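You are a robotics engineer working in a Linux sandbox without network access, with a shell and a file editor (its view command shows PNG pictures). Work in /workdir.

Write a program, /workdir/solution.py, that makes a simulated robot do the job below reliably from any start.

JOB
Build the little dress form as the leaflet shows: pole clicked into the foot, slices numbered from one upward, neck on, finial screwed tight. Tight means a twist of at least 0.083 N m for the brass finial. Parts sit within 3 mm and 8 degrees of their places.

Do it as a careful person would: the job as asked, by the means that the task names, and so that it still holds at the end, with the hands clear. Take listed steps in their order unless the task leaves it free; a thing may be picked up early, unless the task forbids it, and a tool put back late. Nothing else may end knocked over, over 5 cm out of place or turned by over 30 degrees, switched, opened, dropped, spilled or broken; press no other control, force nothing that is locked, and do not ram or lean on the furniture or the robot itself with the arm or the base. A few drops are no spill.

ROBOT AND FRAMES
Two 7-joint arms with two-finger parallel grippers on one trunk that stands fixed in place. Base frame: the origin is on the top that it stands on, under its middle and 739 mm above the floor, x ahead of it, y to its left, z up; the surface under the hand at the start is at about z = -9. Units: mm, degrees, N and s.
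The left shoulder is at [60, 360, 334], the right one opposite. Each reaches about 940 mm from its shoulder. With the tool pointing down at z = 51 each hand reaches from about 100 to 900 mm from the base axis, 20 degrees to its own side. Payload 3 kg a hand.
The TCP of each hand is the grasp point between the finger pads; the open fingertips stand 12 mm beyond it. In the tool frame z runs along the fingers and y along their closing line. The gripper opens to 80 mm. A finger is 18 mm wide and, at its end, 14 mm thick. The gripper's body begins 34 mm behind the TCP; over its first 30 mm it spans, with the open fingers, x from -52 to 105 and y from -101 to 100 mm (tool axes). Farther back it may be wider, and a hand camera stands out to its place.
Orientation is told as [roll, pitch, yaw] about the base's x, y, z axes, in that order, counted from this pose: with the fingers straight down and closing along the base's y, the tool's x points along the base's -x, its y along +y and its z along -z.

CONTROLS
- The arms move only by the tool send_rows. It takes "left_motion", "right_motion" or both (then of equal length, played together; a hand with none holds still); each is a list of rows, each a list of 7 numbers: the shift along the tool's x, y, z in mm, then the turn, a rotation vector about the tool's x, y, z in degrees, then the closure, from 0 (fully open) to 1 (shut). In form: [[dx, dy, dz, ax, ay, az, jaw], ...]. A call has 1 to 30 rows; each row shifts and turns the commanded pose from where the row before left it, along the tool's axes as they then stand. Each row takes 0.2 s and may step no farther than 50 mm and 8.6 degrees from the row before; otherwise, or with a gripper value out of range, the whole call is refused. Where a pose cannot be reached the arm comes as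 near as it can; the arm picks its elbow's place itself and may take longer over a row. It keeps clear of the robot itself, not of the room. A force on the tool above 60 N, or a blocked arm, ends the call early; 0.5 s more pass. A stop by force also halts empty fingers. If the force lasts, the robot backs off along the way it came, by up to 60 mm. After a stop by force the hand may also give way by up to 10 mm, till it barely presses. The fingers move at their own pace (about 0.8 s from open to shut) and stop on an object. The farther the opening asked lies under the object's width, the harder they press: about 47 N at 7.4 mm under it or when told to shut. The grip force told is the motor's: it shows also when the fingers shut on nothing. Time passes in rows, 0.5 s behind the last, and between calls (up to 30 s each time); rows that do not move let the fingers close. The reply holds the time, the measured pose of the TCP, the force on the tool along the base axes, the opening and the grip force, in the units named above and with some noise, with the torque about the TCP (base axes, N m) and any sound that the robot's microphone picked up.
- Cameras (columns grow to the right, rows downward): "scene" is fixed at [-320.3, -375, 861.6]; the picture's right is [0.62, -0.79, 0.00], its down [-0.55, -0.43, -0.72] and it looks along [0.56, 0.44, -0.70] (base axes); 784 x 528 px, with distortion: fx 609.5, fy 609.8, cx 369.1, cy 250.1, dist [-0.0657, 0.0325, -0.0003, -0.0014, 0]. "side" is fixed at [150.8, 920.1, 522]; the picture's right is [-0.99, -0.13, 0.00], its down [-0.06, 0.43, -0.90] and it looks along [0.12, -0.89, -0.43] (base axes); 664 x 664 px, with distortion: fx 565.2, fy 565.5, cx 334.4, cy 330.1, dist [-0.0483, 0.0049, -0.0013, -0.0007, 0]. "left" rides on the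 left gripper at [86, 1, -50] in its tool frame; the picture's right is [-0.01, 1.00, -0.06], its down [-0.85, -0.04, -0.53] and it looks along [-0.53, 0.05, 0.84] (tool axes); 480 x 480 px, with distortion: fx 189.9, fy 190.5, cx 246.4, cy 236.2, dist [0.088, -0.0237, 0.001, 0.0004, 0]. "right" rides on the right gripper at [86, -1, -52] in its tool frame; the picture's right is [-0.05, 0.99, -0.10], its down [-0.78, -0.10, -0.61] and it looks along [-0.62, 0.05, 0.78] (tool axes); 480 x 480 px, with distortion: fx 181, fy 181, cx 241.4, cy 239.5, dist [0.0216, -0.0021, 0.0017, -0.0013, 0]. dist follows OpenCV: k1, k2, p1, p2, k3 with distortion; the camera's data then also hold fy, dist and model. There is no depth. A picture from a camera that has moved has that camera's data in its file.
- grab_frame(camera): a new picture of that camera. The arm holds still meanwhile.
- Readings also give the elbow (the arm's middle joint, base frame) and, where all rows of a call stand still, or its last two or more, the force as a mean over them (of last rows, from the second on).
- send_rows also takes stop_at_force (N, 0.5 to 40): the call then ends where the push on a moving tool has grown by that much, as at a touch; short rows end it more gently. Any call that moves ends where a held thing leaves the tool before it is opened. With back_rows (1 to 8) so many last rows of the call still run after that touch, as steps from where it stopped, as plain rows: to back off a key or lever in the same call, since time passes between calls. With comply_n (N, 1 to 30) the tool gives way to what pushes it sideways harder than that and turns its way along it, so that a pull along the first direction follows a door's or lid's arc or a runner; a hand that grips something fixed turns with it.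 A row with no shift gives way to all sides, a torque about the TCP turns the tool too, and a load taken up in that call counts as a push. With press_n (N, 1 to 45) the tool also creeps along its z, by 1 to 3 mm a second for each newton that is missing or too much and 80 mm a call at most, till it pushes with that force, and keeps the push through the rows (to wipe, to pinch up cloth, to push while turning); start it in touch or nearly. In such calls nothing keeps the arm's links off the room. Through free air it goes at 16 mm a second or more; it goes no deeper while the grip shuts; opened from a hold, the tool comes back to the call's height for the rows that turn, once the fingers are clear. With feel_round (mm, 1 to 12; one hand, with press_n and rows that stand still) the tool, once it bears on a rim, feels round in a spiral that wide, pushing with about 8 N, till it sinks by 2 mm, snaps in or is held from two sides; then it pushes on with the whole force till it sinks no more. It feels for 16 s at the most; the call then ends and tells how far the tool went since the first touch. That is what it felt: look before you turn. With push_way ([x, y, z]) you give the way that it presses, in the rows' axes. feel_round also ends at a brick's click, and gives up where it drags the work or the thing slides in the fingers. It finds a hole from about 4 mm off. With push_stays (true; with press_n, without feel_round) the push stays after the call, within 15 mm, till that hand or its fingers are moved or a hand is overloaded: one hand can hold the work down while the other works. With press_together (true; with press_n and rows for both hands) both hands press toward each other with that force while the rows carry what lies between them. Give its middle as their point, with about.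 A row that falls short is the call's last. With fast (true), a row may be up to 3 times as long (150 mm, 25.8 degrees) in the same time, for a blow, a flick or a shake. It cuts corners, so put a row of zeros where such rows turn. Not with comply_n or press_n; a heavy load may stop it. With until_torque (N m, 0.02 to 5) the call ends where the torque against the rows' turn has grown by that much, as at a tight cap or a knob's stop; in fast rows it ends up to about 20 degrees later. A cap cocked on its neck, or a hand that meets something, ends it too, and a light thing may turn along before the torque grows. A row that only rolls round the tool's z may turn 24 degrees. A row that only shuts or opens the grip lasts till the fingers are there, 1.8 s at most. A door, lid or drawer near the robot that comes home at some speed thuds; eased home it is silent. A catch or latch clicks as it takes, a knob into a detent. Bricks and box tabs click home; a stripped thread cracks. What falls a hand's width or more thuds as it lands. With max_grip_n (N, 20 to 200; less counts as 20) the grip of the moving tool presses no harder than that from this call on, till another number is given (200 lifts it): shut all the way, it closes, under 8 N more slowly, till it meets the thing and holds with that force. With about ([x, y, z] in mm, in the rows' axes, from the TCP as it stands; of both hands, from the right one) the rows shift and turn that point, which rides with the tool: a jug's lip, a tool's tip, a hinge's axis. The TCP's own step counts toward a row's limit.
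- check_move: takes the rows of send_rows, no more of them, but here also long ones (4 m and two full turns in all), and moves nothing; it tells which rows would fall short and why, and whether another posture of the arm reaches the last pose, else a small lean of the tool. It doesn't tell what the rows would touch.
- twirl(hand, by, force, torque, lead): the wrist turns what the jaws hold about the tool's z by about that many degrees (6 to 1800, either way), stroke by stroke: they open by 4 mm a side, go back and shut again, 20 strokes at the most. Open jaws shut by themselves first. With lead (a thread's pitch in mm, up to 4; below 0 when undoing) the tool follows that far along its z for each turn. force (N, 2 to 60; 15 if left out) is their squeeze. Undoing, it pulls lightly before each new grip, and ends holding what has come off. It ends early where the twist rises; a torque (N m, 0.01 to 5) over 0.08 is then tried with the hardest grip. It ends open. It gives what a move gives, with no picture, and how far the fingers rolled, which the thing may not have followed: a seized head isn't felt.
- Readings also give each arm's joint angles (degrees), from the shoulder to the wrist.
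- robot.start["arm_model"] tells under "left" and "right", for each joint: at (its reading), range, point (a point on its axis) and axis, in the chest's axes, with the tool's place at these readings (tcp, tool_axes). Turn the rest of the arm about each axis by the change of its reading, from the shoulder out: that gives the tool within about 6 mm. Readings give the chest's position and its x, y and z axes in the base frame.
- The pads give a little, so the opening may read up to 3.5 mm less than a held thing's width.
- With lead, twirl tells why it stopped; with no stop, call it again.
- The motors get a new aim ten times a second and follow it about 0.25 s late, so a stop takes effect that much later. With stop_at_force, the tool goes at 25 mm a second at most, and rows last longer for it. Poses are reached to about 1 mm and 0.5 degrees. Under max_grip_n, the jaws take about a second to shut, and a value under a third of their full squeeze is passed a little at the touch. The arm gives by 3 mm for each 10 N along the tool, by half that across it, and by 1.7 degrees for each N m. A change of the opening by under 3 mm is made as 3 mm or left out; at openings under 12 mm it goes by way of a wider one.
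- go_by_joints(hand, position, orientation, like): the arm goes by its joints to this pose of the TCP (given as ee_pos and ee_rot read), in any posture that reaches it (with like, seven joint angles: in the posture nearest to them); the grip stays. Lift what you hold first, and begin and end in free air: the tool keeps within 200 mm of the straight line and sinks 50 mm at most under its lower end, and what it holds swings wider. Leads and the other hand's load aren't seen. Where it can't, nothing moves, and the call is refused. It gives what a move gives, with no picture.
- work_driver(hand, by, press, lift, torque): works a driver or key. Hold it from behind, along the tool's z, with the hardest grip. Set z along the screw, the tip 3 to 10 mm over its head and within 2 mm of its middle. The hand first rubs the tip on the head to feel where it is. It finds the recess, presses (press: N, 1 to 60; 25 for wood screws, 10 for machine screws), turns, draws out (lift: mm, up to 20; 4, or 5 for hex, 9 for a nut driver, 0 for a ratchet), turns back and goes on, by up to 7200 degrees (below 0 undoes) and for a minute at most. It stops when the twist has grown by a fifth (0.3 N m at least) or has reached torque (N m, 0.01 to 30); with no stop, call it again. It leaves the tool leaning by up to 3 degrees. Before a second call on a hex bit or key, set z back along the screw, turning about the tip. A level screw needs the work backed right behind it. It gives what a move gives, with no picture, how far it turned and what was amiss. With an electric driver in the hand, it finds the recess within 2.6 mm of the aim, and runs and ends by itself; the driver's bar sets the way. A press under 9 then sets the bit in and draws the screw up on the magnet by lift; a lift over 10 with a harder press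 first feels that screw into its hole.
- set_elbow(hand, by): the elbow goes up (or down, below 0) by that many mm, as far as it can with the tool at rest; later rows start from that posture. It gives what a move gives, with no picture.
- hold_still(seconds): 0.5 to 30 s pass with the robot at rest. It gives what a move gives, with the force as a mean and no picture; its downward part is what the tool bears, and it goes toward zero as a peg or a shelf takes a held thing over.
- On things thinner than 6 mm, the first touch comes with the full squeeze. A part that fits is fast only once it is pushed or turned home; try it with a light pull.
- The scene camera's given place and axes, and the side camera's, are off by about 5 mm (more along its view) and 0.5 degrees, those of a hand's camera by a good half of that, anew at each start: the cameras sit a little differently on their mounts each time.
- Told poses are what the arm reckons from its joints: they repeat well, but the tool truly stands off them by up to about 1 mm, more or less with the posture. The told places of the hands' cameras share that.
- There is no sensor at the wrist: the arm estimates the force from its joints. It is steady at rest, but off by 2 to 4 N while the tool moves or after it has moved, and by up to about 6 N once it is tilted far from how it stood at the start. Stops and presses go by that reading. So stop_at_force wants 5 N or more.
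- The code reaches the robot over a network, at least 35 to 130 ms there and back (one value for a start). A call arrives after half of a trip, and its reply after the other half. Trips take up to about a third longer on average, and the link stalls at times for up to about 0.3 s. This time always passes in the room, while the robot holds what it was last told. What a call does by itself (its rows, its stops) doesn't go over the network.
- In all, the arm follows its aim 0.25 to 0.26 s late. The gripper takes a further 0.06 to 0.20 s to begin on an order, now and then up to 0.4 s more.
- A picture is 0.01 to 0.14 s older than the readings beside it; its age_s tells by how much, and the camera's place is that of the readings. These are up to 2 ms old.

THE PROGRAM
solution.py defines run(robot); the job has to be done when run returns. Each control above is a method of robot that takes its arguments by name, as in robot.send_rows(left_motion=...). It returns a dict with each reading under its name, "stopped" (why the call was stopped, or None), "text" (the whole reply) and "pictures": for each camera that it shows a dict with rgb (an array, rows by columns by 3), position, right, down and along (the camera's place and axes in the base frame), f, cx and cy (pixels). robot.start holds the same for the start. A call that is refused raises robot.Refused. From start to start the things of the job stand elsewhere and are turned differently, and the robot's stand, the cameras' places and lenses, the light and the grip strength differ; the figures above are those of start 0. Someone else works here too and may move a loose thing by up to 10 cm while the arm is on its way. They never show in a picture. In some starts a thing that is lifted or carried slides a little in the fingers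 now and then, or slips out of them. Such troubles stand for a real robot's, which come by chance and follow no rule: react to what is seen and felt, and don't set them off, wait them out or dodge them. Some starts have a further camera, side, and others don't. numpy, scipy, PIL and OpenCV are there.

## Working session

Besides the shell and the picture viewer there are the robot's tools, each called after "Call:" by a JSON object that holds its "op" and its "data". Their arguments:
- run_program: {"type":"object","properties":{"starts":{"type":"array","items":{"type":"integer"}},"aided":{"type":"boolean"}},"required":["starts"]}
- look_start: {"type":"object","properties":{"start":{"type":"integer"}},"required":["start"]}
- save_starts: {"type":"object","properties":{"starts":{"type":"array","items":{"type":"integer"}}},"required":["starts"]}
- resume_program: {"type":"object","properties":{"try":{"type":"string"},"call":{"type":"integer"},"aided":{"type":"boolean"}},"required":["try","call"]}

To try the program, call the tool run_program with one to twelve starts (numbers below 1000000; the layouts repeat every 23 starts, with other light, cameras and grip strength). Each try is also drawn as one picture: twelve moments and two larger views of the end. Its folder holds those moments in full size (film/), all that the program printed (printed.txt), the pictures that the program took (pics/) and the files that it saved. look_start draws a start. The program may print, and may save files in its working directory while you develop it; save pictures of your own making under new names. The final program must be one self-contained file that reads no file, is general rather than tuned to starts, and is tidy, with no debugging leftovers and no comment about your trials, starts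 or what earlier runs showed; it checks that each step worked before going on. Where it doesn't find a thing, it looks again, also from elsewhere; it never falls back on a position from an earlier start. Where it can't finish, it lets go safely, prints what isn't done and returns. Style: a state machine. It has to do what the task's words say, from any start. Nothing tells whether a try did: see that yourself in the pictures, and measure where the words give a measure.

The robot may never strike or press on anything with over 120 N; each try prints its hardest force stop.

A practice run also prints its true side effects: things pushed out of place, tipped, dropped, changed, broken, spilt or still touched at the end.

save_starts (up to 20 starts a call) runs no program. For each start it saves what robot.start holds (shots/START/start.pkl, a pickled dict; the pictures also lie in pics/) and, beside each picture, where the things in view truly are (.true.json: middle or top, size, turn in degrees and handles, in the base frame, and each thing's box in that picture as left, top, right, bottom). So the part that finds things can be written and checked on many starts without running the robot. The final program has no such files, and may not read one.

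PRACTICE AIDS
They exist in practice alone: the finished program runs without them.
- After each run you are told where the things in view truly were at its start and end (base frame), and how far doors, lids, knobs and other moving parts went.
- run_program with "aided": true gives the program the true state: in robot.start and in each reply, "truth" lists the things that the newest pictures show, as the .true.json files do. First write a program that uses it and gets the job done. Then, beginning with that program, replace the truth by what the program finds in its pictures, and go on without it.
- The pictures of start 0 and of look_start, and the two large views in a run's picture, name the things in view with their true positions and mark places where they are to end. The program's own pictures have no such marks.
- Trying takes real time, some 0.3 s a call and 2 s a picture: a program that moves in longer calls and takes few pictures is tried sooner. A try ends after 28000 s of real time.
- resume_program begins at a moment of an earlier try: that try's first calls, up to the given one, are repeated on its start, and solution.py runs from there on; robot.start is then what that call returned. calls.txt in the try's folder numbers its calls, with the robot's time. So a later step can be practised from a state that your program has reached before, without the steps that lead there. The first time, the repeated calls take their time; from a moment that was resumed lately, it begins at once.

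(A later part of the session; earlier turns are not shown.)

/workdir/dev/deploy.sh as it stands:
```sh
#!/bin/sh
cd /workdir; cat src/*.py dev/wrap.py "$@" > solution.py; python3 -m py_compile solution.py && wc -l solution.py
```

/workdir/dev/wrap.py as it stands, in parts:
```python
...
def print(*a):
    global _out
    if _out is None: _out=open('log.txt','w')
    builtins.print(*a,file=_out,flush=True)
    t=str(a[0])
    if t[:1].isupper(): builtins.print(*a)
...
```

View /workdir/runs/089_start1171/film.png

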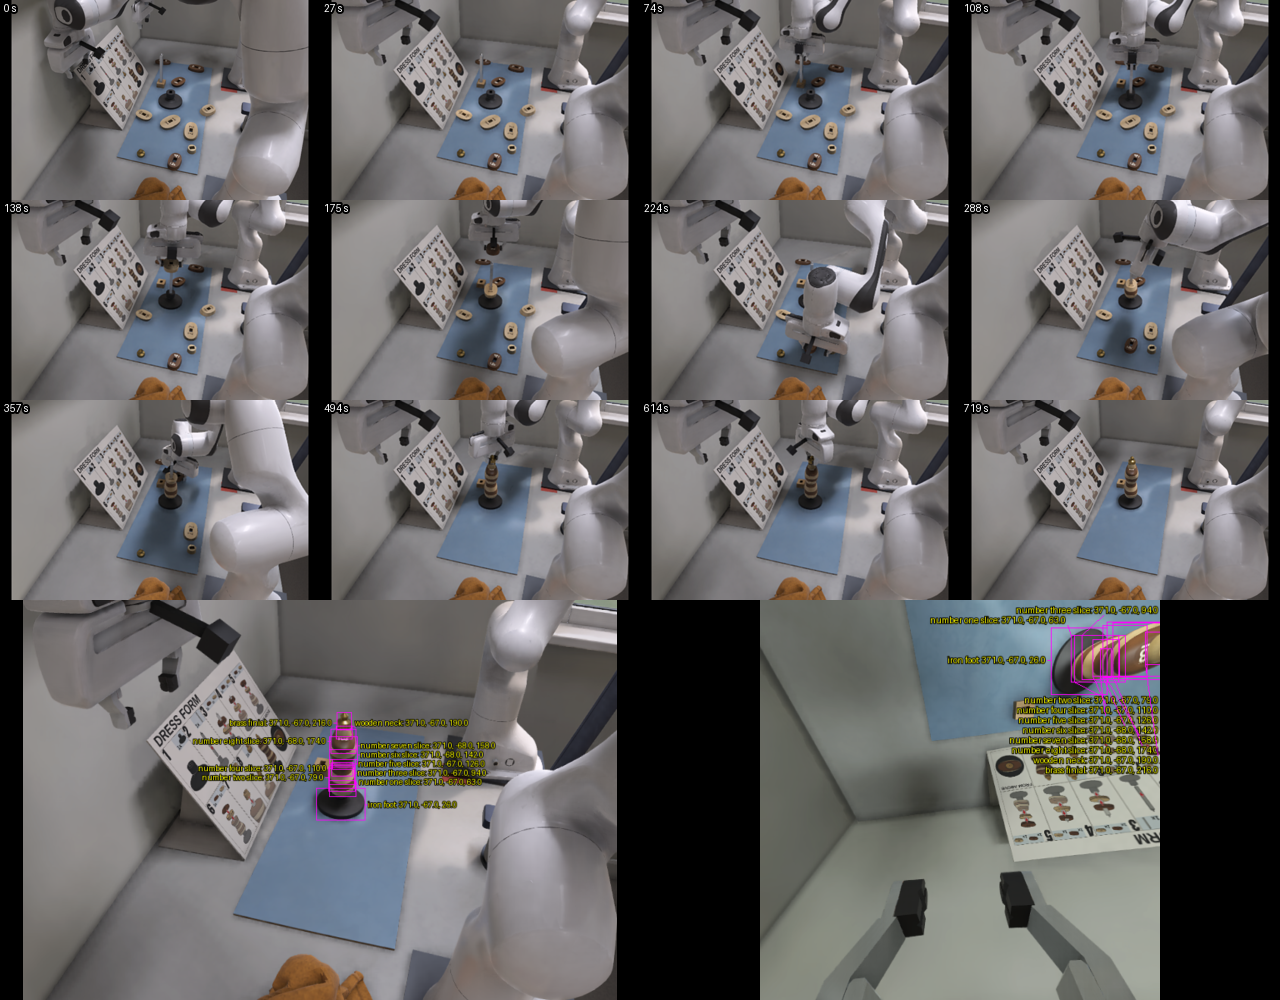

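```bash
cd /workdir && cat src/50_room.py
```

```text
# ---------------------------------------------------------------- the room and the ways through it

class Trouble(Exception):
    """A step did not go as it should."""


def block(name, xs, ys, zs, T=np.eye(4)):
    return Body(name, Shape([Solid(corners(xs, ys, zs))]), T)


class Room:
    """What is known of everything that the arms have to keep clear of."""

    GIVE = 3.0  # surfaces count as this much lower, so that fingertips may come down close to them

    def __init__(self, shoulders):
        self.things = {}
        self.table, self.board, self.scale = 0.0, None, 1.0
        self.plates = [(shoulder + [-30, 0, -333], (132, 98)) for shoulder in shoulders]
        post = Shape([Solid(disc(55, -20, 16), disc(52, 64, 16)),
                      Solid(corners([-115, 66], [-28, 28], [86, 101]), disc(32, 64, 16)),
                      Solid(disc(20, 100, 16), disc(20, 700, 16) - [150, 0, 0])])
        base = Shape([Solid(disc(109, -333, 32), disc(109, -183, 32), disc(78, -151, 32))])
        self.stand = [Body("stand", post, np.eye(4))] + [Body("stand", base, pose(shoulder)) for shoulder in shoulders] + [
            block("plate", [-a, a], [-b, b], [-20, -self.GIVE], pose(top)) for top, (a, b) in self.plates]
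        self.around = [block("bench", [100, 800], [-700, 700], [-20, 195]),
                       Body("bench", Shape([Solid(corners([500, 800], [-700, 700], [195]),
                                                  corners([550, 800], [-700, 700], [275]))]), np.eye(4)),
                       block("wall", [-800, 800], [-900, -490], [-20, 1200]),
                       block("shelf", [330, 900], [-900, 900], [790, 1200])]

    def furnish(self, board, scale):
        """Sets the table, the walls and the shelf by the work board. Its x points away from the robot."""
        self.board, self.scale, self.table = board, scale, board[2, 3] - BOARD[2] * scale
        depth, length = BOARD[:2] * scale
        self.around = [block("table", [-900, 900], [-1200, 1200], [-200, -BOARD[2] * scale - self.GIVE], board),
                       block("board", [-depth, depth], [-length, length], [-20, -self.GIVE], board),
                       block("wall", [-900, 900], [-1200, -635], [-20, 1200], board),
                       block("wall", [350, 900], [-1200, 1200], [-20, 1200], board),
                       block("shelf", [20, 900], [-1200, 1200], [795, 1200], board)]

    def others(self, name):
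        return [body for other, body in self.things.items() if other != name]

    def over_board(self, points, rim):
        return (np.abs(apply(inv(self.board), points)[..., :2]) < BOARD[:2] * self.scale + rim).all(-1)

    def near_board(self, points, rim):
        """Those of the points that lie on the board or within a rim round it, and not inside the robot."""
        outside = np.all([body.gap(points + 30 * UP) > -10 for body in self.stand if body.name == "stand"], 0)
        return points[self.over_board(points, rim) & outside]

    def floor(self, points, rim=3.0):
        """The height of the table, board or plate under each point, their rims taken so much farther out."""
        heights = np.full(points.shape[:-1], self.table)
        heights[self.over_board(points, rim)] = self.board[2, 3]
        for top, size in self.plates:
            heights[(np.abs(points - top)[..., :2] < np.add(size, rim)).all(-1)] = top[2]
        return heights

    def gaps(self, middles, radii, skip=()):
        """The least gap between each set of balls and the room."""
        bodies = self.stand + self.around + [body for name, body in self.things.items() if name not in skip]
        return np.min([body.gap(middles, radii).min(-1) for body in bodies], 0)


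class Arm:
    """One arm: its readings, its moves, and the planning of them."""

    MARGIN = 16.0
    MOST_ROWS = 30  # in one call
    LIGHT, HARD = 20, 200  # limits of the squeeze, in N
    SWIVELS = (0, 20, -20, 40, -40, 60, -60)

    def __init__(self, side, link):
        self.side, self.link = side, link
        self.outward = 1 if side == "left" else -1
        start = link.readings
        chest = pose(start["chest position"])
        chest[:3, :3] = np.transpose(start["chest axes"])
        self.chain = Chain(start["arm_model"][side], chest)
        self.eye = Eye(start["pictures"][side], self.T)
        self.palm = palm_balls(self.eye.mount[:3, 3])
        self.aim, self.opening = self.T, 80.0
        self.held = None  # the body in the fingers, with its pose in the tool's frame
        self.room = self.other = None
        self.refused = []  # postures to which no way has been found
        self.park = tool_pose((480, 350 * self.outward, 450))
        self.park_q = self.chain.solve([self.park])[0][0]

    def reading(self, name):
        return np.array(self.link.readings[f"{self.side}_{name}"], float)

    @property
    def T(self):
        return tool_pose(self.reading("ee_pos"), self.reading("ee_rot"))

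    @property
    def q(self):
        return self.reading("joint angles")

    @property
    def width(self):
        return float(self.reading("width"))

    @property
    def gripping(self):
        return self.width > 6 and self.reading("finger_force") > 5

    @property
    def release(self):
        """The opening at which the fingers are clear of what they grip."""
        return min(80, self.width + (6 if self.held and by_wall(self.held) else 14))

    @property
    def stowed(self):
        return np.abs(self.q - self.park_q).max() < 10

    # planning

    def reluctance(self, body):
        """What it costs to use this arm rather than the other one."""
        return 1.5 * self.stowed + (body.T[1, 3] * self.outward < 0)

    def hand(self, opening=None):
        """Balls that cover the hand as it is, with its load, or else bare at a given opening."""
        groups = [finger_balls(self.width if opening is None else opening), self.palm]
        if self.held and opening is None:
            core = row_of(*self.held.world(np.outer([6, self.held.shape.height - 6], UP)), 12)
            groups.append(balls((self.held.outline, 0), (core, 5)))
        return np.vstack(groups)

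    def hand_gaps(self, tools, opening, skip=()):
        """The least gap between the bare hand and the room, for each tool pose."""
        hand = self.hand(opening)
        return self.room.gaps(apply_each(tools, hand[:, :3]), hand[:, 3], skip)

    def touches(self, body):
        """Whether the fingers are about as near to a body as to bear on it."""
        fingers = finger_balls(self.width)
        return body.gap(apply(self.T, fingers[:, :3]), fingers[:, 3]).min() < 5

    def clearance(self, q, opening=None, skip=(), other_q=None):
        """The least gap between this arm and anything else, itself included, for each posture."""
        middles, radii, links = self.chain.cover(q, self.hand(opening))
        moving = links >= 2
        gaps = self.room.gaps(middles[:, moving], (radii + 8 * (links < 6))[moving], skip)
        other_q = self.other.q if other_q is None else other_q
        theirs, sizes, _ = self.other.chain.cover(other_q[None], HAND_ROUGH)
        apart = cdist(middles.reshape(-1, 3), theirs[0]).reshape(len(q), len(radii), -1) - radii[:, None] - sizes
        far, near = links >= 5, links <= 1
        own = norm(middles[:, far, None] - middles[:, None, near], axis=-1) - radii[far, None] - radii[near]
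        return np.min([gaps, apart.min((1, 2)) - ROBOT_GAP, own.min((1, 2)) - ROBOT_GAP], 0)

    def postures(self, paths, **options):
        """For each path of tool poses: the best posture at each pose, its least clearance, and the cost of the swivel.

        The arm comes to the first pose by its joints, and goes on from there in rows.
        """
        paths = np.asarray(paths)
        best = np.zeros((*paths.shape[:2], 7)), np.full(len(paths), -99.0), np.zeros(len(paths))
        merit = np.full(len(paths), -99.0)
        for swivel in self.SWIVELS:
            cost = abs(swivel) / 8
            todo = np.flatnonzero(merit < self.MARGIN + 4 - cost)
            if not len(todo):
                break
            steps = [self.chain.solve(paths[todo, 0], swivel)]
            for goals in paths[todo, 1:].swapaxes(0, 1):
                steps.append(self.chain.follow(steps[-1][0], goals))
            q, spare = np.stack([step[0] for step in steps], 1), np.min([step[1] for step in steps], 0)
            good = spare > 1.5
            for refused in self.refused:
                good &= (np.abs(q - refused)[..., 1:6].max(2) > 10).all(1)
            if good.any():
                todo, q, spare = todo[good], q[good], spare[good]
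                gaps = self.clearance(q.reshape(-1, 7), **options).reshape(len(todo), -1).min(1)
                worth = np.minimum(gaps, self.MARGIN + 4) - cost - np.maximum(8 - spare, 0)
                better = worth > merit[todo]
                merit[todo[better]] = worth[better]
                for store, values in zip(best, (q, gaps, np.full(len(todo), cost))):
                    store[todo[better]] = values[better]
        return best

    def roll_room(self, way):
        """By how many degrees the tool can roll where it stands, clockwise (way 1) or back (way -1)."""
        chain = self.chain
        sense = way * np.sign(chain.axes[6] @ chain.tool[:3, 2])
        q = self.q + np.outer(sense * np.arange(0, 300, 10), np.eye(7)[6])
        spare, gaps = (chain.high - q if sense > 0 else q - chain.low)[:, 6], self.clearance(q, 50, ["form"])
        free = (spare > 20) & (gaps > min(5, gaps[0] - 1))
        return 10 * np.append(free[1:], False).argmin()

    def stations(self, ends, breadth):
        """Clear postures over and around two end postures; a greater breadth gives more, and more varied ones."""
        chance, poses = np.random.default_rng(breadth), []
        for T in self.chain.forward(ends):
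            inward, yaw = np.array([340 - T[0, 3], -T[1, 3], 0]), yaw_of(T @ DOWN)
            for rise, share in product((0, 50, 110, 180, 260), (0, 0.3, 0.65)):
                leans = [T] * bool(rise or share) + [tool_pose(T[:3, 3], (0, 0, yaw))] * int(rise > 100 and tilt_of(T) > 5)
                poses += [moved(lean, share * inward + [0, 0, rise]) for lean in leans]
            for _ in range(40 * breadth):
                shift = chance.normal(0, 60, 3) + chance.random() * inward + [0, 0, chance.uniform(0, 260)]
                poses.append(tool_pose(T[:3, 3] + shift, (0, 0, yaw + chance.normal(0, 40))))
                poses.append(moved(T, chance.normal(0, 35, 3) + [0, 0, 30]))
        q, gaps, _ = self.postures(np.array([T for T in poses if T[2, 3] < 480])[:, None])
        return q[gaps > self.MARGIN, 0]

    def route(self, goal, barred, breadth=0):
        """Postures that lead from here to a goal posture with straight joint moves between them; None if there are none."""
        ends = np.array([self.q, goal])
        nodes = np.vstack([ends, self.stations(ends, breadth)])
        slack = np.minimum(self.clearance(nodes) - 3, self.MARGIN)
        costs = 25 + norm((nodes[:, None] - nodes) * [1, 1, 0.5, 1, 0.3, 0.3, 0.3], axis=-1)
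        if self.held:  # on a long move that begins or ends low with a load, the robot may take a way of its own
            low = self.chain.forward(nodes)[:, 2, 3] < 165
            costs += 1000 * (low | low[:, None]) * (cdist(nodes, nodes, "chebyshev") > 45)
        for a, b in barred:
            costs[np.ix_(np.abs(nodes - a).max(1) < 6, np.abs(nodes - b).max(1) < 6)] = np.inf
        checked = set()
        while len(checked) < 400:
            lengths, before = dijkstra(costs, indices=0, return_predecessors=True)
            if np.isinf(lengths[1]):
                break
            path = [1]
            while path[0]:
                path.insert(0, before[path[0]])
            hops = set(zip(path, path[1:])) - checked
            if not hops:
                return nodes[path[1:]]
            for a, b in hops:
                share = np.linspace(0, 1, int(costs[a, b] / 2.5))
                least = np.minimum(slack[a] + 25 * share, slack[b] + 25 * (1 - share)).clip(max=self.MARGIN - 3)
                if (self.clearance(nodes[a] + share[:, None] * (nodes[b] - nodes[a])) < least).any():
                    costs[a, b] = np.inf
                checked.add((a, b))
        return self.route(goal, barred, breadth + 1) if breadth < 2 else None

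    # moving

    def travel(self, T, q=None):
        """Goes through free air to a tool pose."""
        if q is None:
            q, gaps, _ = self.postures([[T]])
            if gaps[0] < 3:
                raise Trouble(f"no room for the {self.side} arm")
            q = q[0, 0]
        barred = []
        while len(barred) < 8 and (way := self.route(q, barred)) is not None:
            for node, goal in zip(way, [*self.chain.forward(way)[:-1], T]):
                angles = Rotation.from_matrix((goal @ DOWN)[:3, :3]).as_euler("xyz", degrees=True)
                try:
                    reply = self.link.call("go_by_joints", hand=self.side, position=goal[:3, 3].tolist(),
                                           orientation=angles.tolist(), like=node.tolist())
                except self.link.robot.Refused:
                    barred.append((self.q, node))
                    break
                self.aim = self.T if reply["stopped"] else goal
                if reply["stopped"]:
                    raise Trouble(f"the {self.side} arm was stopped on its way: {reply['stopped']}")
            else:
                return
        self.refused.append(q)
        raise Trouble(f"no clear way for the {self.side} arm")

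    def rows(self, rows, **options):
        """Sends rows of shift and turn at the present opening, and tells whether they were stopped or fell short."""
        jaw = 1 - self.opening / 80
        for first in range(0, len(rows), self.MOST_ROWS):
            motion = [[*map(float, row), jaw] for row in rows[first:first + self.MOST_ROWS]]
            reply = self.link.call("send_rows", **{f"{self.side}_motion": motion}, **options)
            if reply["stopped"] or "out of reach" in reply["text"]:
                self.aim = self.T
                return True
            for row in motion:
                self.aim = self.aim @ nudge(np.r_[row[:3], np.radians(row[3:6])])
        return False

    def slide(self, T, step=20.0, **options):
        """Goes straight to a tool pose, and tells whether it was stopped on the way."""
        shift, turn = np.split(between(self.aim, T), 2)
        count = int(max(norm(shift) / step, np.degrees(norm(turn)) / 6)) + 1
        turned = Rotation.from_rotvec(np.arange(count)[:, None] * turn / count)
        return self.rows(np.c_[turned.inv().apply(shift / count), np.tile(np.degrees(turn) / count, (count, 1))], **options)

    def ease_down(self, T):
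        """Comes down to a tool pose, slowly at the last, and tells whether it met something."""
        return self.slide(moved(T, 5 * UP), 5, stop_at_force=7) or self.slide(T, 1.5, stop_at_force=7)

    def rise(self, height, step=20.0, **options):
        return self.slide(moved(self.aim, (0, 0, height)), step, **options)

    def withdraw(self, height):
        """Goes up, unless the hand is over everything already."""
        if self.aim[2, 3] < 260:
            self.rise(height)

    def slide_exactly(self, T):
        """Goes straight to a tool pose, and tries again while the readings put the tool or its load beside it."""
        point = self.held.T if self.held else np.eye(4)
        self.slide(T)
        for _ in range(2):
            if flat_gap(self.T @ point, T @ point) > 0.6:
                self.rise(3)
                self.slide(T)

    def roll(self, angle, step, axis=DOWN, **options):
        """Turns clockwise about the z of a pose in the tool's frame, and tells whether that was stopped."""
        shift, turn = np.split(between(np.eye(4), axis @ pose(angles=(0, 0, -np.sign(angle) * step)) @ inv(axis)), 2)
        return self.rows([np.r_[shift, np.degrees(turn)]] * int(abs(angle) / step), **options)

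    def stow(self):
        if not self.stowed:
            self.travel(self.park, self.park_q)

    def set_jaws(self, opening, squeeze=HARD):
        self.opening = float(np.clip(opening, 0, 80))
        self.rows(np.zeros((3, 6)), max_grip_n=squeeze)

    def clasp(self, opening, squeeze):
        """Shuts the fingers lightly, and harder only once they have met something. Tells whether they have."""
        self.set_jaws(opening, self.LIGHT)
        if self.gripping and squeeze > self.LIGHT:
            self.set_jaws(opening, squeeze)
        return self.gripping

    def let_go(self):
        if self.gripping:
            self.set_jaws(self.release)
        self.held = None

    def look(self, load=None):
        return View(self.link.robot.grab_frame(camera=self.side)["pictures"][self.side], self.eye, self.width, load)


class Link:
    """The robot, with its newest readings and the sounds that it has heard."""

    def __init__(self, robot):
        self.robot, self.readings, self.sounds = robot, dict(robot.start), ""

    def call(self, control, **arguments):
        reply = getattr(self.robot, control)(**arguments)
        self.readings.update(reply)
        self.sounds += str(reply.get("heard", ""))
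        return reply
```

```bash
cd /workdir && python3 - <<'E'
def rd(p):
    out=[]
    for l in open(p):
        w=l.split()
        try: out.append((int(w[0]),float(w[1]),w[3]))
        except: pass
    return out
a=rd('runs/089_start1171/calls.txt')
t=0; line=''
for n,tt,k in a:
    line+=f"{k[0] if k!='grab_frame' else 'P'}{tt-t:.1f} "
    t=tt
    if k=='grab_frame': print(n,tt,line); line=''
print(line)
print()
a=rd('runs/090_start1171/calls.txt')
t=0; line=''
for n,tt,k in a[:70]:
    line+=f"{k[0] if k!='grab_frame' else 'P'}{tt-t:.1f} "
    t=tt
    if k=='grab_frame': print(n,tt,line); line=''
E
head -3 runs/089_start1171/calls.txt; ls runs/089_start1171/film; sed -n 20,60p runs/090_start1171/log.txt | cut -c1-170
```

```text
7 10.9 s1.8 s1.8 g1.2 g2.1 s1.2 g2.5 P0.3 
9 12.9 g1.9 P0.1 
11 17.1 g4.1 P0.1 
13 19.8 g2.7 P0.0 
15 23.1 g3.2 P0.1 
19 31.1 g3.8 s1.9 g2.2 P0.1 
21 33.4 g2.3 P0.0 
23 37.8 g4.4 P0.0 
25 40.8 g2.9 P0.1 
27 44.8 g3.9 P0.1 
30 70.9 s23.0 g3.0 P0.1 
38 80.6 s1.0 s1.8 s1.3 s2.0 s1.2 s1.4 s0.9 P0.1 
41 84.8 g2.4 g1.7 P0.1 
72 117.8 s1.0 s0.8 s1.4 s0.8 s0.7 s1.4 s0.8 s0.7 s0.8 s0.8 s0.7 s0.8 s1.4 s0.8 s0.7 s1.3 s0.8 s0.8 s0.7 s0.8 s0.8 s0.8 s2.5 s1.2 s1.1 s1.2 s1.1 s0.8 s2.2 s3.2 P0.1 
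76 123.6 s2.4 g2.3 g1.0 P0.1 
84 133.3 s1.0 s1.8 s1.4 s2.0 s1.1 s1.4 s1.0 P0.0 
87 137.8 g2.3 g2.1 P0.1 
96 151.3 s1.4 s0.8 s2.1 s0.8 s0.8 s2.7 s1.6 s3.2 P0.1 
101 160.3 g2.8 s1.3 g3.0 g1.8 P0.1 
109 170.2 s1.0 s1.8 s1.4 s2.0 s1.1 s1.5 s1.0 P0.1 
112 175.0 g2.1 g2.7 P0.0 
118 185.5 s1.5 s0.8 s3.6 s1.3 s3.2 P0.1 
122 191.2 s1.8 g2.1 g1.7 P0.1 
129 199.9 s1.0 s1.7 s1.4 s2.2 s1.4 s0.9 P0.1 
132 203.3 g1.7 g1.7 P0.0 
138 213.8 s1.5 s0.8 s3.6 s1.4 s3.1 P0.1 
142 223.7 g3.1 s1.4 g5.3 P0.1 
146 227.9 h1.6 s1.2 s1.4 P0.0 
149 236.2 s1.5 g6.8 P0.0 
151 238.3 g2.0 P0.1 
153 242.7 g4.3 P0.1 
155 246.0 g3.2 P0.1 
157 249.3 g3.2 P0.1 
161 257.3 g3.6 s1.4 g2.9 P0.1 
163 259.2 g1.8 P0.1 
165 263.3 g4.0 P0.1 
167 265.8 g2.4 P0.1 
169 268.9 g3.0 P0.1 
172 290.4 s18.7 g2.7 P0.1 
180 300.1 s1.0 s1.8 s1.4 s2.0 s1.1 s1.4 s1.0 P0.0 
183 304.1 g2.5 g1.4 P0.1 
189 314.1 s1.4 s0.8 s3.4 s1.3 s3.0 P0.1 
193 319.5 s2.0 g1.9 g1.4 P0.1 
201 329.3 s1.0 s1.8 s1.4 s2.0 s1.1 s1.5 s1.0 P0.0 
204 332.9 g1.8 g1.7 P0.1 
210 343.1 s1.3 s0.8 s3.5 s1.4 s3.2 P0.0 
214 348.0 s2.1 g1.7 g1.0 P0.1 
222 357.7 s1.0 s1.8 s1.3 s2.0 s1.2 s1.3 s1.0 P0.1 
225 360.5 g1.1 g1.6 P0.1 
233 372.6 s1.6 s0.8 s0.8 s0.7 s3.6 s1.4 s3.2 P0.0 
237 377.3 s1.8 g1.0 g1.8 P0.1 
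244 386.0 s1.0 s1.9 s1.4 s2.0 s1.4 s0.9 P0.1 
247 389.9 g2.0 g1.9 P0.0 
253 400.7 s1.6 s0.8 s3.6 s1.5 s3.2 P0.1 
257 407.7 g3.3 s1.4 g2.2 P0.1 
265 417.6 s1.0 s1.8 s1.4 s2.1 s1.2 s1.4 s1.0 P0.0 
268 423.4 g3.2 g2.5 P0.1 
274 433.6 s1.6 s0.7 s3.2 s1.5 s3.2 P0.0 
277 439.2 s2.1 g3.4 P0.1 
285 448.9 s1.0 s1.8 s1.3 s2.0 s1.2 s1.4 s0.9 P0.1 
288 454.2 g2.1 g3.1 P0.1 
297 467.3 s2.2 s0.7 s2.3 s0.7 s0.8 s2.0 s1.5 s2.8 P0.1 
300 473.4 s3.6 g2.5 P0.0 
308 483.4 s1.0 s1.8 s1.4 s2.2 s1.1 s1.4 s1.0 P0.1 
311 486.7 g1.6 g1.6 P0.1 
441 714.4 s1.2 s0.7 s1.4 s0.8 s3.1 s0.7 s1.4 s1.4 s0.7 s3.2 s1.2 s1.8 s1.1 s0.8 s6.6 s0.8 s1.3 s1.6 s0.8 s3.2 s1.0 s1.7 s1.2 s0.8 s9.0 s0.8 s1.3 s1.4 s0.8 s2.9 s1.0 s2.1 s1.2 s0.8 s1.4 s0.7 s1.4 s1.4 s0.8 s1.0 s0.9 s1.8 s1.2 s0.8 s7.0 s0.7 s1.4 s1.4 s0.7 s3.0 s1.0 s1.8 s1.1 s0.8 s6.6 s0.8 s1.3 s1.6 s0.8 s3.0 s0.7 s1.8 s1.2 s0.8 s6.6 s0.7 s1.4 s1.4 s0.7 s3.2 s1.0 s1.8 s1.2 s0.8 s6.7 s0.8 s1.4 s1.3 s0.8 s3.0 s1.0 s1.8 s1.1 s0.8 s6.6 s0.8 s1.3 s1.8 s0.8 s3.0 s1.0 s1.9 s1.2 s0.8 s6.6 s0.8 s1.4 s1.3 s0.8 s3.2 s0.9 s1.8 s1.2 s0.8 s7.5 s0.8 s1.4 s1.3 s0.8 s2.2 s1.0 s1.9 s1.2 s0.8 s5.9 s0.8 s1.4 s1.3 s0.8 s2.6 s1.0 s1.7 s1.2 s0.8 s0.9 s0.8 s1.4 s1.3 s2.6 P0.1 
g4.6 

7 10.1 s1.9 s1.8 g1.2 g1.3 s1.2 g2.6 P0.1 
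9 12.1 g1.9 P0.1 
11 16.2 g4.1 P0.0 
13 19.0 g2.7 P0.1 
15 22.2 g3.1 P0.1 
19 29.4 g3.8 s1.2 g2.2 P0.0 
21 31.8 g2.3 P0.1 
23 36.2 g4.3 P0.1 
25 39.2 g2.9 P0.1 
27 43.1 g3.9 P0.0 
30 71.0 s20.7 g7.1 P0.1 
38 80.8 s1.0 s1.8 s1.4 s1.9 s1.2 s1.4 s1.0 P0.1 
42 89.0 g2.1 g4.6 g1.4 P0.1 
58 109.3 s1.1 s0.7 s1.5 s0.8 s0.8 s0.7 s0.8 s2.6 s1.4 s1.3 s1.4 s1.0 s1.6 s1.4 s3.2 P0.0 
62 114.9 s2.4 g2.3 g0.8 P0.1 
70 124.7 s1.1 s1.7 s1.4 s2.0 s1.2 s1.3 s1.0 P0.1 
1 1.8 s send_rows
2 3.6 s send_rows
3 4.8 s go_by_joints
00_0s.png
01_27s.png
02_74s.png
03_108s.png
04_138s.png
05_175s.png
06_224s.png
07_288s.png
08_357s.png
09_494s.png
10_614s.png
11_719s.png
fetch pole call 27 pic 10 t 43.1
   recognise pole 0.84
   studs [0.39]
   load 1 0.83 [   1.53    0.65 -150.02]
   held right [   1.53    0.65 -150.02] [  -0.     0.4 -179.9] w 11.9 tool [ 447.2 -176.8  214.2] [  0.1   0.1 -89.4]
line_up pole call 38 pic 12 t 80.7
   load 1 0.82 [   0.32    0.7  -149.97]
   held right [   0.32    0.7  -149.97] [  -0.1    0.  -179.9] w 11.9 tool [371.  -67.7 217.1] [ -0.1   0.2 103.5]
   hover off [-0.27  0.19 11.97] form [370.95 -67.63  -2.13] -76.5 
lower pole call 43 pic 13 t 90.1
   ! 45 send_rows ['stopped in row 4 (right hand): the force on the tool changed by as much as was asked; the ']
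   lowered 0.8 [0. 0.] off [ 0.18 -0.38]
   ! 50 send_rows ['stopped in row 9 (right hand): the force on the tool changed by as much as was asked; the ']
   lowered 20.3 [0. 0.] off [0.19 0.54]
click pole call 50 pic 13 t 98.0
   ! 54 send_rows ['heard: snap']
inspect pole call 55 pic 13 t 104.7
   mounted pole [0.75, 0.71] [0.61 0.   1.  ]
fetch 1 call 58 pic 14 t 109.3
   recognise 1 0.96
   reads [0.93 0.21 0.86 0.18 0.83 0.21 0.87 0.2 ] 0.99
   load 1 0.77 [ -0.72   0.72 -13.84]
   held right [ -0.72   0.72 -13.84] [0.9 0.4 0.1] w 56.2 tool [334.1  67.   75. ] [-0.1 -0.1 54.7]
line_up 1 call 70 pic 16 t 124.6
   load 1 0.75 [ -0.48   0.73 -13.94]
   load 2 0.73 [ -0.48   0.73 -13.94]
   form 0.83 tip 0.83 [ 0.06 -0.01  0.14]
   held right [ -0.48   0.73 -13.94] [0.9 0.3 0.1] w 56.2 tool [371.  -67.5 235.9] [ -0.9  -0.2 103.3]
   hover off [-0.42 -0.62 11.49] form [371.3  -67.03  -1.98] -76.7 
lower 1 call 74 pic 17 t 130.5
   ! 76 send_rows ['stopped in row 15 (right hand): the force on the tool changed by as much as was asked; the']
   lowered 36.5 [0. 0.] off [-0.05 -0.05]
inspect 1 call 76 pic 17 t 135.1
   ! 77 send_rows ['heard: thud']
   mounted 1 [0.99, 0.97] [-0.2  -0.82  1.38]
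fetch 2 call 79 pic 18 t 139.4
   recognise 2 0.01
   reads [0.1  0.14 0.09 0.11 0.1  0.09 0.1  0.1 ] 0.0
FETCH: slice 2 is not where it was
recover 2 call 84 pic 19 t 148.5
   recognise 2 0.11
```

```bash
cd /workdir && cat > solution.py <<'E'
def run(robot):
    s = robot.start
    print(s.get("stopped"), s.get("heard"), s["right_ee_pos"], s["right_wrist_force"], s["right_width"])
E
```

```text
(no output)
```

Call:
{"op": "resume_program", "data": {"try": "089_start1171", "call": 68}}

```text
start 1171: the program ran to its end; ended at 112 s after 0 calls; force stops 1, the hardest at 78 N; side effects: form pole is still touched; picture: runs/091_start1171/film.png
truly, at the start (base frame, mm): iron foot middle [371.0, -68.0, 26.0], turned 104.0 degrees; number one slice middle [334.0, 67.0, 6.0], turned 55.0 degrees; number two slice middle [307.0, -381.0, 6.0], turned -5.0 degrees; number three slice middle [197.0, -57.0, 5.0], turned 54.0 degrees; number four slice middle [271.0, 243.0, 6.0], turned -95.0 degrees; number five slice middle [450.0, 61.0, 6.0], turned -16.0 degrees; number six slice middle [370.0, -219.0, 6.0], turned 64.0 degrees; number seven slice middle [245.0, 91.0, 6.0], turned -84.0 degrees; number eight slice middle [503.0, -396.0, 6.0], turned -173.0 degrees; wooden neck middle [225.0, 175.0, 7.0], turned -157.0 degrees; flat pole middle [447.0, -177.0, 90.0], turned 91.0 degrees; brass finial middle [394.0, 246.0, 12.0], turned -33.0 degrees; leaflet middle [622.0, -44.0, 124.0], turned -85.0 degrees; blue work board middle [348.0, -73.0, 7.0], turned -87.0 degrees
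truly, at the end (base frame, mm): iron foot middle [371.0, -68.0, 27.0], turned 104.0 degrees; number one slice middle [335.0, 67.0, 6.0], turned 55.0 degrees; number two slice middle [307.0, -381.0, 6.0], turned -5.0 degrees; number three slice middle [197.0, -57.0, 5.0], turned 55.0 degrees; number four slice middle [271.0, 243.0, 6.0], turned -95.0 degrees; number five slice middle [450.0, 61.0, 6.0], turned -16.0 degrees; number six slice middle [370.0, -219.0, 6.0], turned 64.0 degrees; number seven slice middle [245.0, 91.0, 6.0], turned -84.0 degrees; number eight slice middle [503.0, -396.0, 6.0], turned -173.0 degrees; wooden neck middle [225.0, 175.0, 7.0], turned -157.0 degrees; flat pole middle [372.0, -67.0, 122.0], turned 104.0 degrees; brass finial middle [394.0, 246.0, 12.0], turned -33.0 degrees; blue work board middle [348.0, -73.0, 7.0], turned -87.0 degrees; leaflet middle [622.0, -44.0, 124.0], turned -85.0 degrees
stopped in row 2 (right hand): the force on the tool passed its limit at 78 N (the readings are from after the stop); the commanded pose is now the measured one snap [371.7, -65.8, 183.5] [-4.5, -8.5, 3.1] 11.9
```

Call:
{"op": "resume_program", "data": {"try": "089_start1171", "call": 67}}

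```text
start 1171: the program ran to its end; ended at 110 s after 0 calls; force stops 0; side effects: form pole is still touched; picture: runs/092_start1171/film.png
truly, at the start (base frame, mm): iron foot middle [371.0, -68.0, 26.0], turned 104.0 degrees; number one slice middle [334.0, 67.0, 6.0], turned 55.0 degrees; number two slice middle [307.0, -381.0, 6.0], turned -5.0 degrees; number three slice middle [197.0, -57.0, 5.0], turned 54.0 degrees; number four slice middle [271.0, 243.0, 6.0], turned -95.0 degrees; number five slice middle [450.0, 61.0, 6.0], turned -16.0 degrees; number six slice middle [370.0, -219.0, 6.0], turned 64.0 degrees; number seven slice middle [245.0, 91.0, 6.0], turned -84.0 degrees; number eight slice middle [503.0, -396.0, 6.0], turned -173.0 degrees; wooden neck middle [225.0, 175.0, 7.0], turned -157.0 degrees; flat pole middle [447.0, -177.0, 90.0], turned 91.0 degrees; brass finial middle [394.0, 246.0, 12.0], turned -33.0 degrees; leaflet middle [622.0, -44.0, 124.0], turned -85.0 degrees; blue work board middle [348.0, -73.0, 7.0], turned -87.0 degrees
truly, at the end (base frame, mm): iron foot middle [371.0, -68.0, 26.0], turned 104.0 degrees; number one slice middle [335.0, 67.0, 5.0], turned 55.0 degrees; number two slice middle [307.0, -381.0, 5.0], turned -5.0 degrees; number three slice middle [197.0, -57.0, 5.0], turned 55.0 degrees; number four slice middle [271.0, 243.0, 5.0], turned -95.0 degrees; number five slice middle [450.0, 61.0, 5.0], turned -16.0 degrees; number six slice middle [370.0, -219.0, 5.0], turned 64.0 degrees; number seven slice middle [245.0, 91.0, 5.0], turned -84.0 degrees; number eight slice middle [503.0, -396.0, 5.0], turned -173.0 degrees; wooden neck middle [225.0, 175.0, 6.0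], turned -157.0 degrees; flat pole middle [372.0, -66.0, 123.0], turned 104.0 degrees; brass finial middle [394.0, 246.0, 12.0], turned -33.0 degrees; blue work board middle [348.0, -73.0, 7.0], turned -87.0 degrees; leaflet middle [622.0, -44.0, 124.0], turned -85.0 degrees
None None [372.9, -64.1, 184.2] [-2.0, -4.8, 40.7] 11.9
```

```bash
cd /workdir && cat > solution.py <<'E'
def run(robot):
    s = robot.start
    side = "left" if abs(s["left_ee_pos"][1]) < abs(s["right_ee_pos"][1]) else "right"
    print(side, s[side + "_ee_pos"], s[side + "_width"], s[side + "_joint angles"])
    def go(rows, **kw):
        r = robot.send_rows(**{side + "_motion": rows}, **kw)
        print(r["stopped"], r.get("heard"), r[side + "_ee_pos"], r[side + "_ee_rot"], r[side + "_width"], r[side + "_wrist_force"], r[side + "_wrist_torque"])
        return r
    go([[0, 0, 0, 0, 0, 0, 0.3]] * 3)
    go([[0, 0, 3, 0, 0, 0, 0.3]] * 6, stop_at_force=7)
    go([[0, 0, 0, 0, 0, 0, 1]] * 3, max_grip_n=30)
    for k in range(5):
        go([[0, 0, 0, 0, 0, 2, 1]] * 3)
    go([[0, 0, 0, 0, 0, 0, 0.3]] * 3)
    go([[0, 0, -10, 0, 0, 0, 0.3]] * 8)
E
```

```text
(no output)
```

Call:
{"op": "resume_program", "data": {"try": "089_start1179", "call": 393}}

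```text
start 1179: the program ran to its end; ended at 676 s after 10 calls; force stops 0; side effects: none; picture: runs/093_start1179/film.png
truly, at the start (base frame, mm): iron foot middle [285.0, -44.0, 24.0], turned 6.0 degrees; number one slice middle [168.0, -106.0, 4.0], turned 135.0 degrees; number two slice middle [183.0, 235.0, 3.0], turned 114.0 degrees; number three slice middle [180.0, -271.0, 4.0], turned -145.0 degrees; number four slice middle [441.0, 144.0, 4.0], turned 68.0 degrees; number five slice middle [426.0, 287.0, 4.0], turned -80.0 degrees; number six slice middle [328.0, 190.0, 4.0], turned -165.0 degrees; number seven slice middle [306.0, -177.0, 4.0], turned -150.0 degrees; number eight slice middle [392.0, -282.0, 4.0], turned -172.0 degrees; wooden neck middle [237.0, 116.0, 5.0], turned 178.0 degrees; flat pole middle [373.0, -117.0, 84.0], turned 82.0 degrees; brass finial middle [234.0, 314.0, 11.0], turned 73.0 degrees; leaflet middle [561.0, -38.0, 124.0], turned -98.0 degrees; blue work board middle [299.0, -3.0, 5.0], turned -98.0 degrees
truly, at the end (base frame, mm): iron foot middle [286.0, -40.0, 24.0], turned -44.0 degrees; number one slice middle [286.0, -41.0, 58.0], turned 136.0 degrees; number two slice middle [286.0, -41.0, 73.0], turned -44.0 degrees; number three slice middle [286.0, -40.0, 88.0], turned 137.0 degrees; number four slice middle [286.0, -40.0, 103.0], turned -43.0 degrees; number five slice middle [286.0, -41.0, 118.0], turned 137.0 degrees; number six slice middle [286.0, -41.0, 133.0], turned 137.0 degrees; number seven slice middle [286.0, -41.0, 148.0], turned 137.0 degrees; number eight slice middle [286.0, -40.0, 163.0], turned -44.0 degrees; wooden neck middle [286.0, -40.0, 179.0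], turned 133.0 degrees; flat pole middle [286.0, -40.0, 114.0], turned 135.0 degrees; brass finial middle [286.0, -40.0, 203.0], turned 73.0 degrees; blue work board middle [299.0, -1.0, 5.0], turned -98.0 degrees; leaflet middle [561.0, -38.0, 124.0], turned -98.0 degrees
right [284.3, -42.1, 204.2] 37.1 [88.8, -18.3, -36.2, 156.3, -16.9, 39.6, -171.5]
None None [284.3, -42.1, 204.1] [0.0, 0.2, -121.5] 56.1 [2.2, -0.4, -1.6] [-0.05, 0.17, 0.01]
None None [283.9, -41.8, 185.8] [0.0, 0.2, -121.5] 56.1 [0.4, -1.9, 0.0] [0.14, -0.12, -0.03]
None None [284.4, -42.3, 186.1] [0.0, 0.2, -121.5] 27.9 [2.4, -0.7, -1.0] [0.02, 0.1, 0.0]
None None [284.0, -42.0, 186.1] [0.0, 0.2, -127.1] 27.9 [1.1, -0.2, 0.6] [-0.07, 0.08, 0.2]
None None [284.2, -42.0, 186.5] [0.0, 0.3, -133.0] 27.9 [1.7, 0.7, 0.5] [-0.18, 0.03, 0.2]
None None [284.1, -41.9, 186.7] [0.0, 0.3, -138.8] 27.9 [0.9, -0.4, 2.5] [-0.27, 0.17, 0.3]
None None [284.7, -42.0, 186.9] [-0.2, 0.1, -145.0] 27.9 [1.5, 0.2, 2.3] [-0.14, 0.15, 0.27]
None None [284.4, -41.7, 186.9] [-0.2, 0.2, -150.7] 27.9 [1.5, 1.1, 1.3] [-0.17, 0.16, 0.37]
None None [284.4, -41.6, 186.0] [-0.2, 0.2, -151.7] 55.9 [2.8, -0.3, -1.9] [-0.11, 0.31, 0.03]
None None [284.1, -42.4, 266.7] [-0.2, 0.2, -151.7] 55.9 [1.6, 0.0, -2.4] [-0.09, 0.17, -0.04]
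```

```bash
cd /workdir && cat dev/pile.py && sed -i 's/^SEED *= *[0-9]*/SEED = 41/' dev/pile.py && grep -n SEED dev/pile.py && dev/deploy.sh dev/pile.py
```

```text
# drops each listed part once onto another thing
_line=Builder.line_up; _done=set(); _rng=[]
def line_up(self):
    arm=self.arm
    if not _rng: _rng.append(np.random.default_rng(int(abs(self.link.robot.start['left_ee_pos'][0]*10))+SEED))
    rng=_rng[0]
    if self.part in DROP and can_mount(arm.held) and self.part not in _done:
        _done.add(self.part)
        for _ in range(40):
            loose=[k for k in self.room.things if k in SLICES]
            kind=rng.choice(['holder','slice','form'],p=[.3,.2,.5])
            if kind=='slice' and not loose: continue
            tg=self.room.things[loose[rng.integers(len(loose))] if kind=='slice' else str(kind)]
            a=rng.uniform(0,6.3); big=self.part in SLICES
            r=rng.uniform(45,110) if kind=='form' else rng.uniform(18*big,(34 if kind=='holder' else 48) if big else 16)
            top=tg.T[2,3]+(165 if kind=='form' else tg.height)
            goal=np.r_[tg.T[:2,3]+r*np.array([np.cos(a),np.sin(a)]),top+rng.uniform(25,70)]
            T=moved(arm.aim,goal-arm.held.at(arm.aim@arm.held.T).middle)
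            q,g,_=arm.postures([[T]])
            if g[0]>8: break
        else: return _line(self)
        arm.travel(T); arm.set_jaws(min(80,arm.width+8)); print('Dropped',self.part,'on',tg.name,round(r))
        raise Trouble('dropped')
    return _line(self)
Builder.line_up=line_up
Builder.PATIENCE=10
SEED=1; DROP=(1,2,3,4,5,6,7,8,'neck','finial')
5:    if not _rng: _rng.append(np.random.default_rng(int(abs(self.link.robot.start['left_ee_pos'][0]*10))+SEED))
27:SEED = 41; DROP=(1,2,3,4,5,6,7,8,'neck','finial')
2214 solution.py
```

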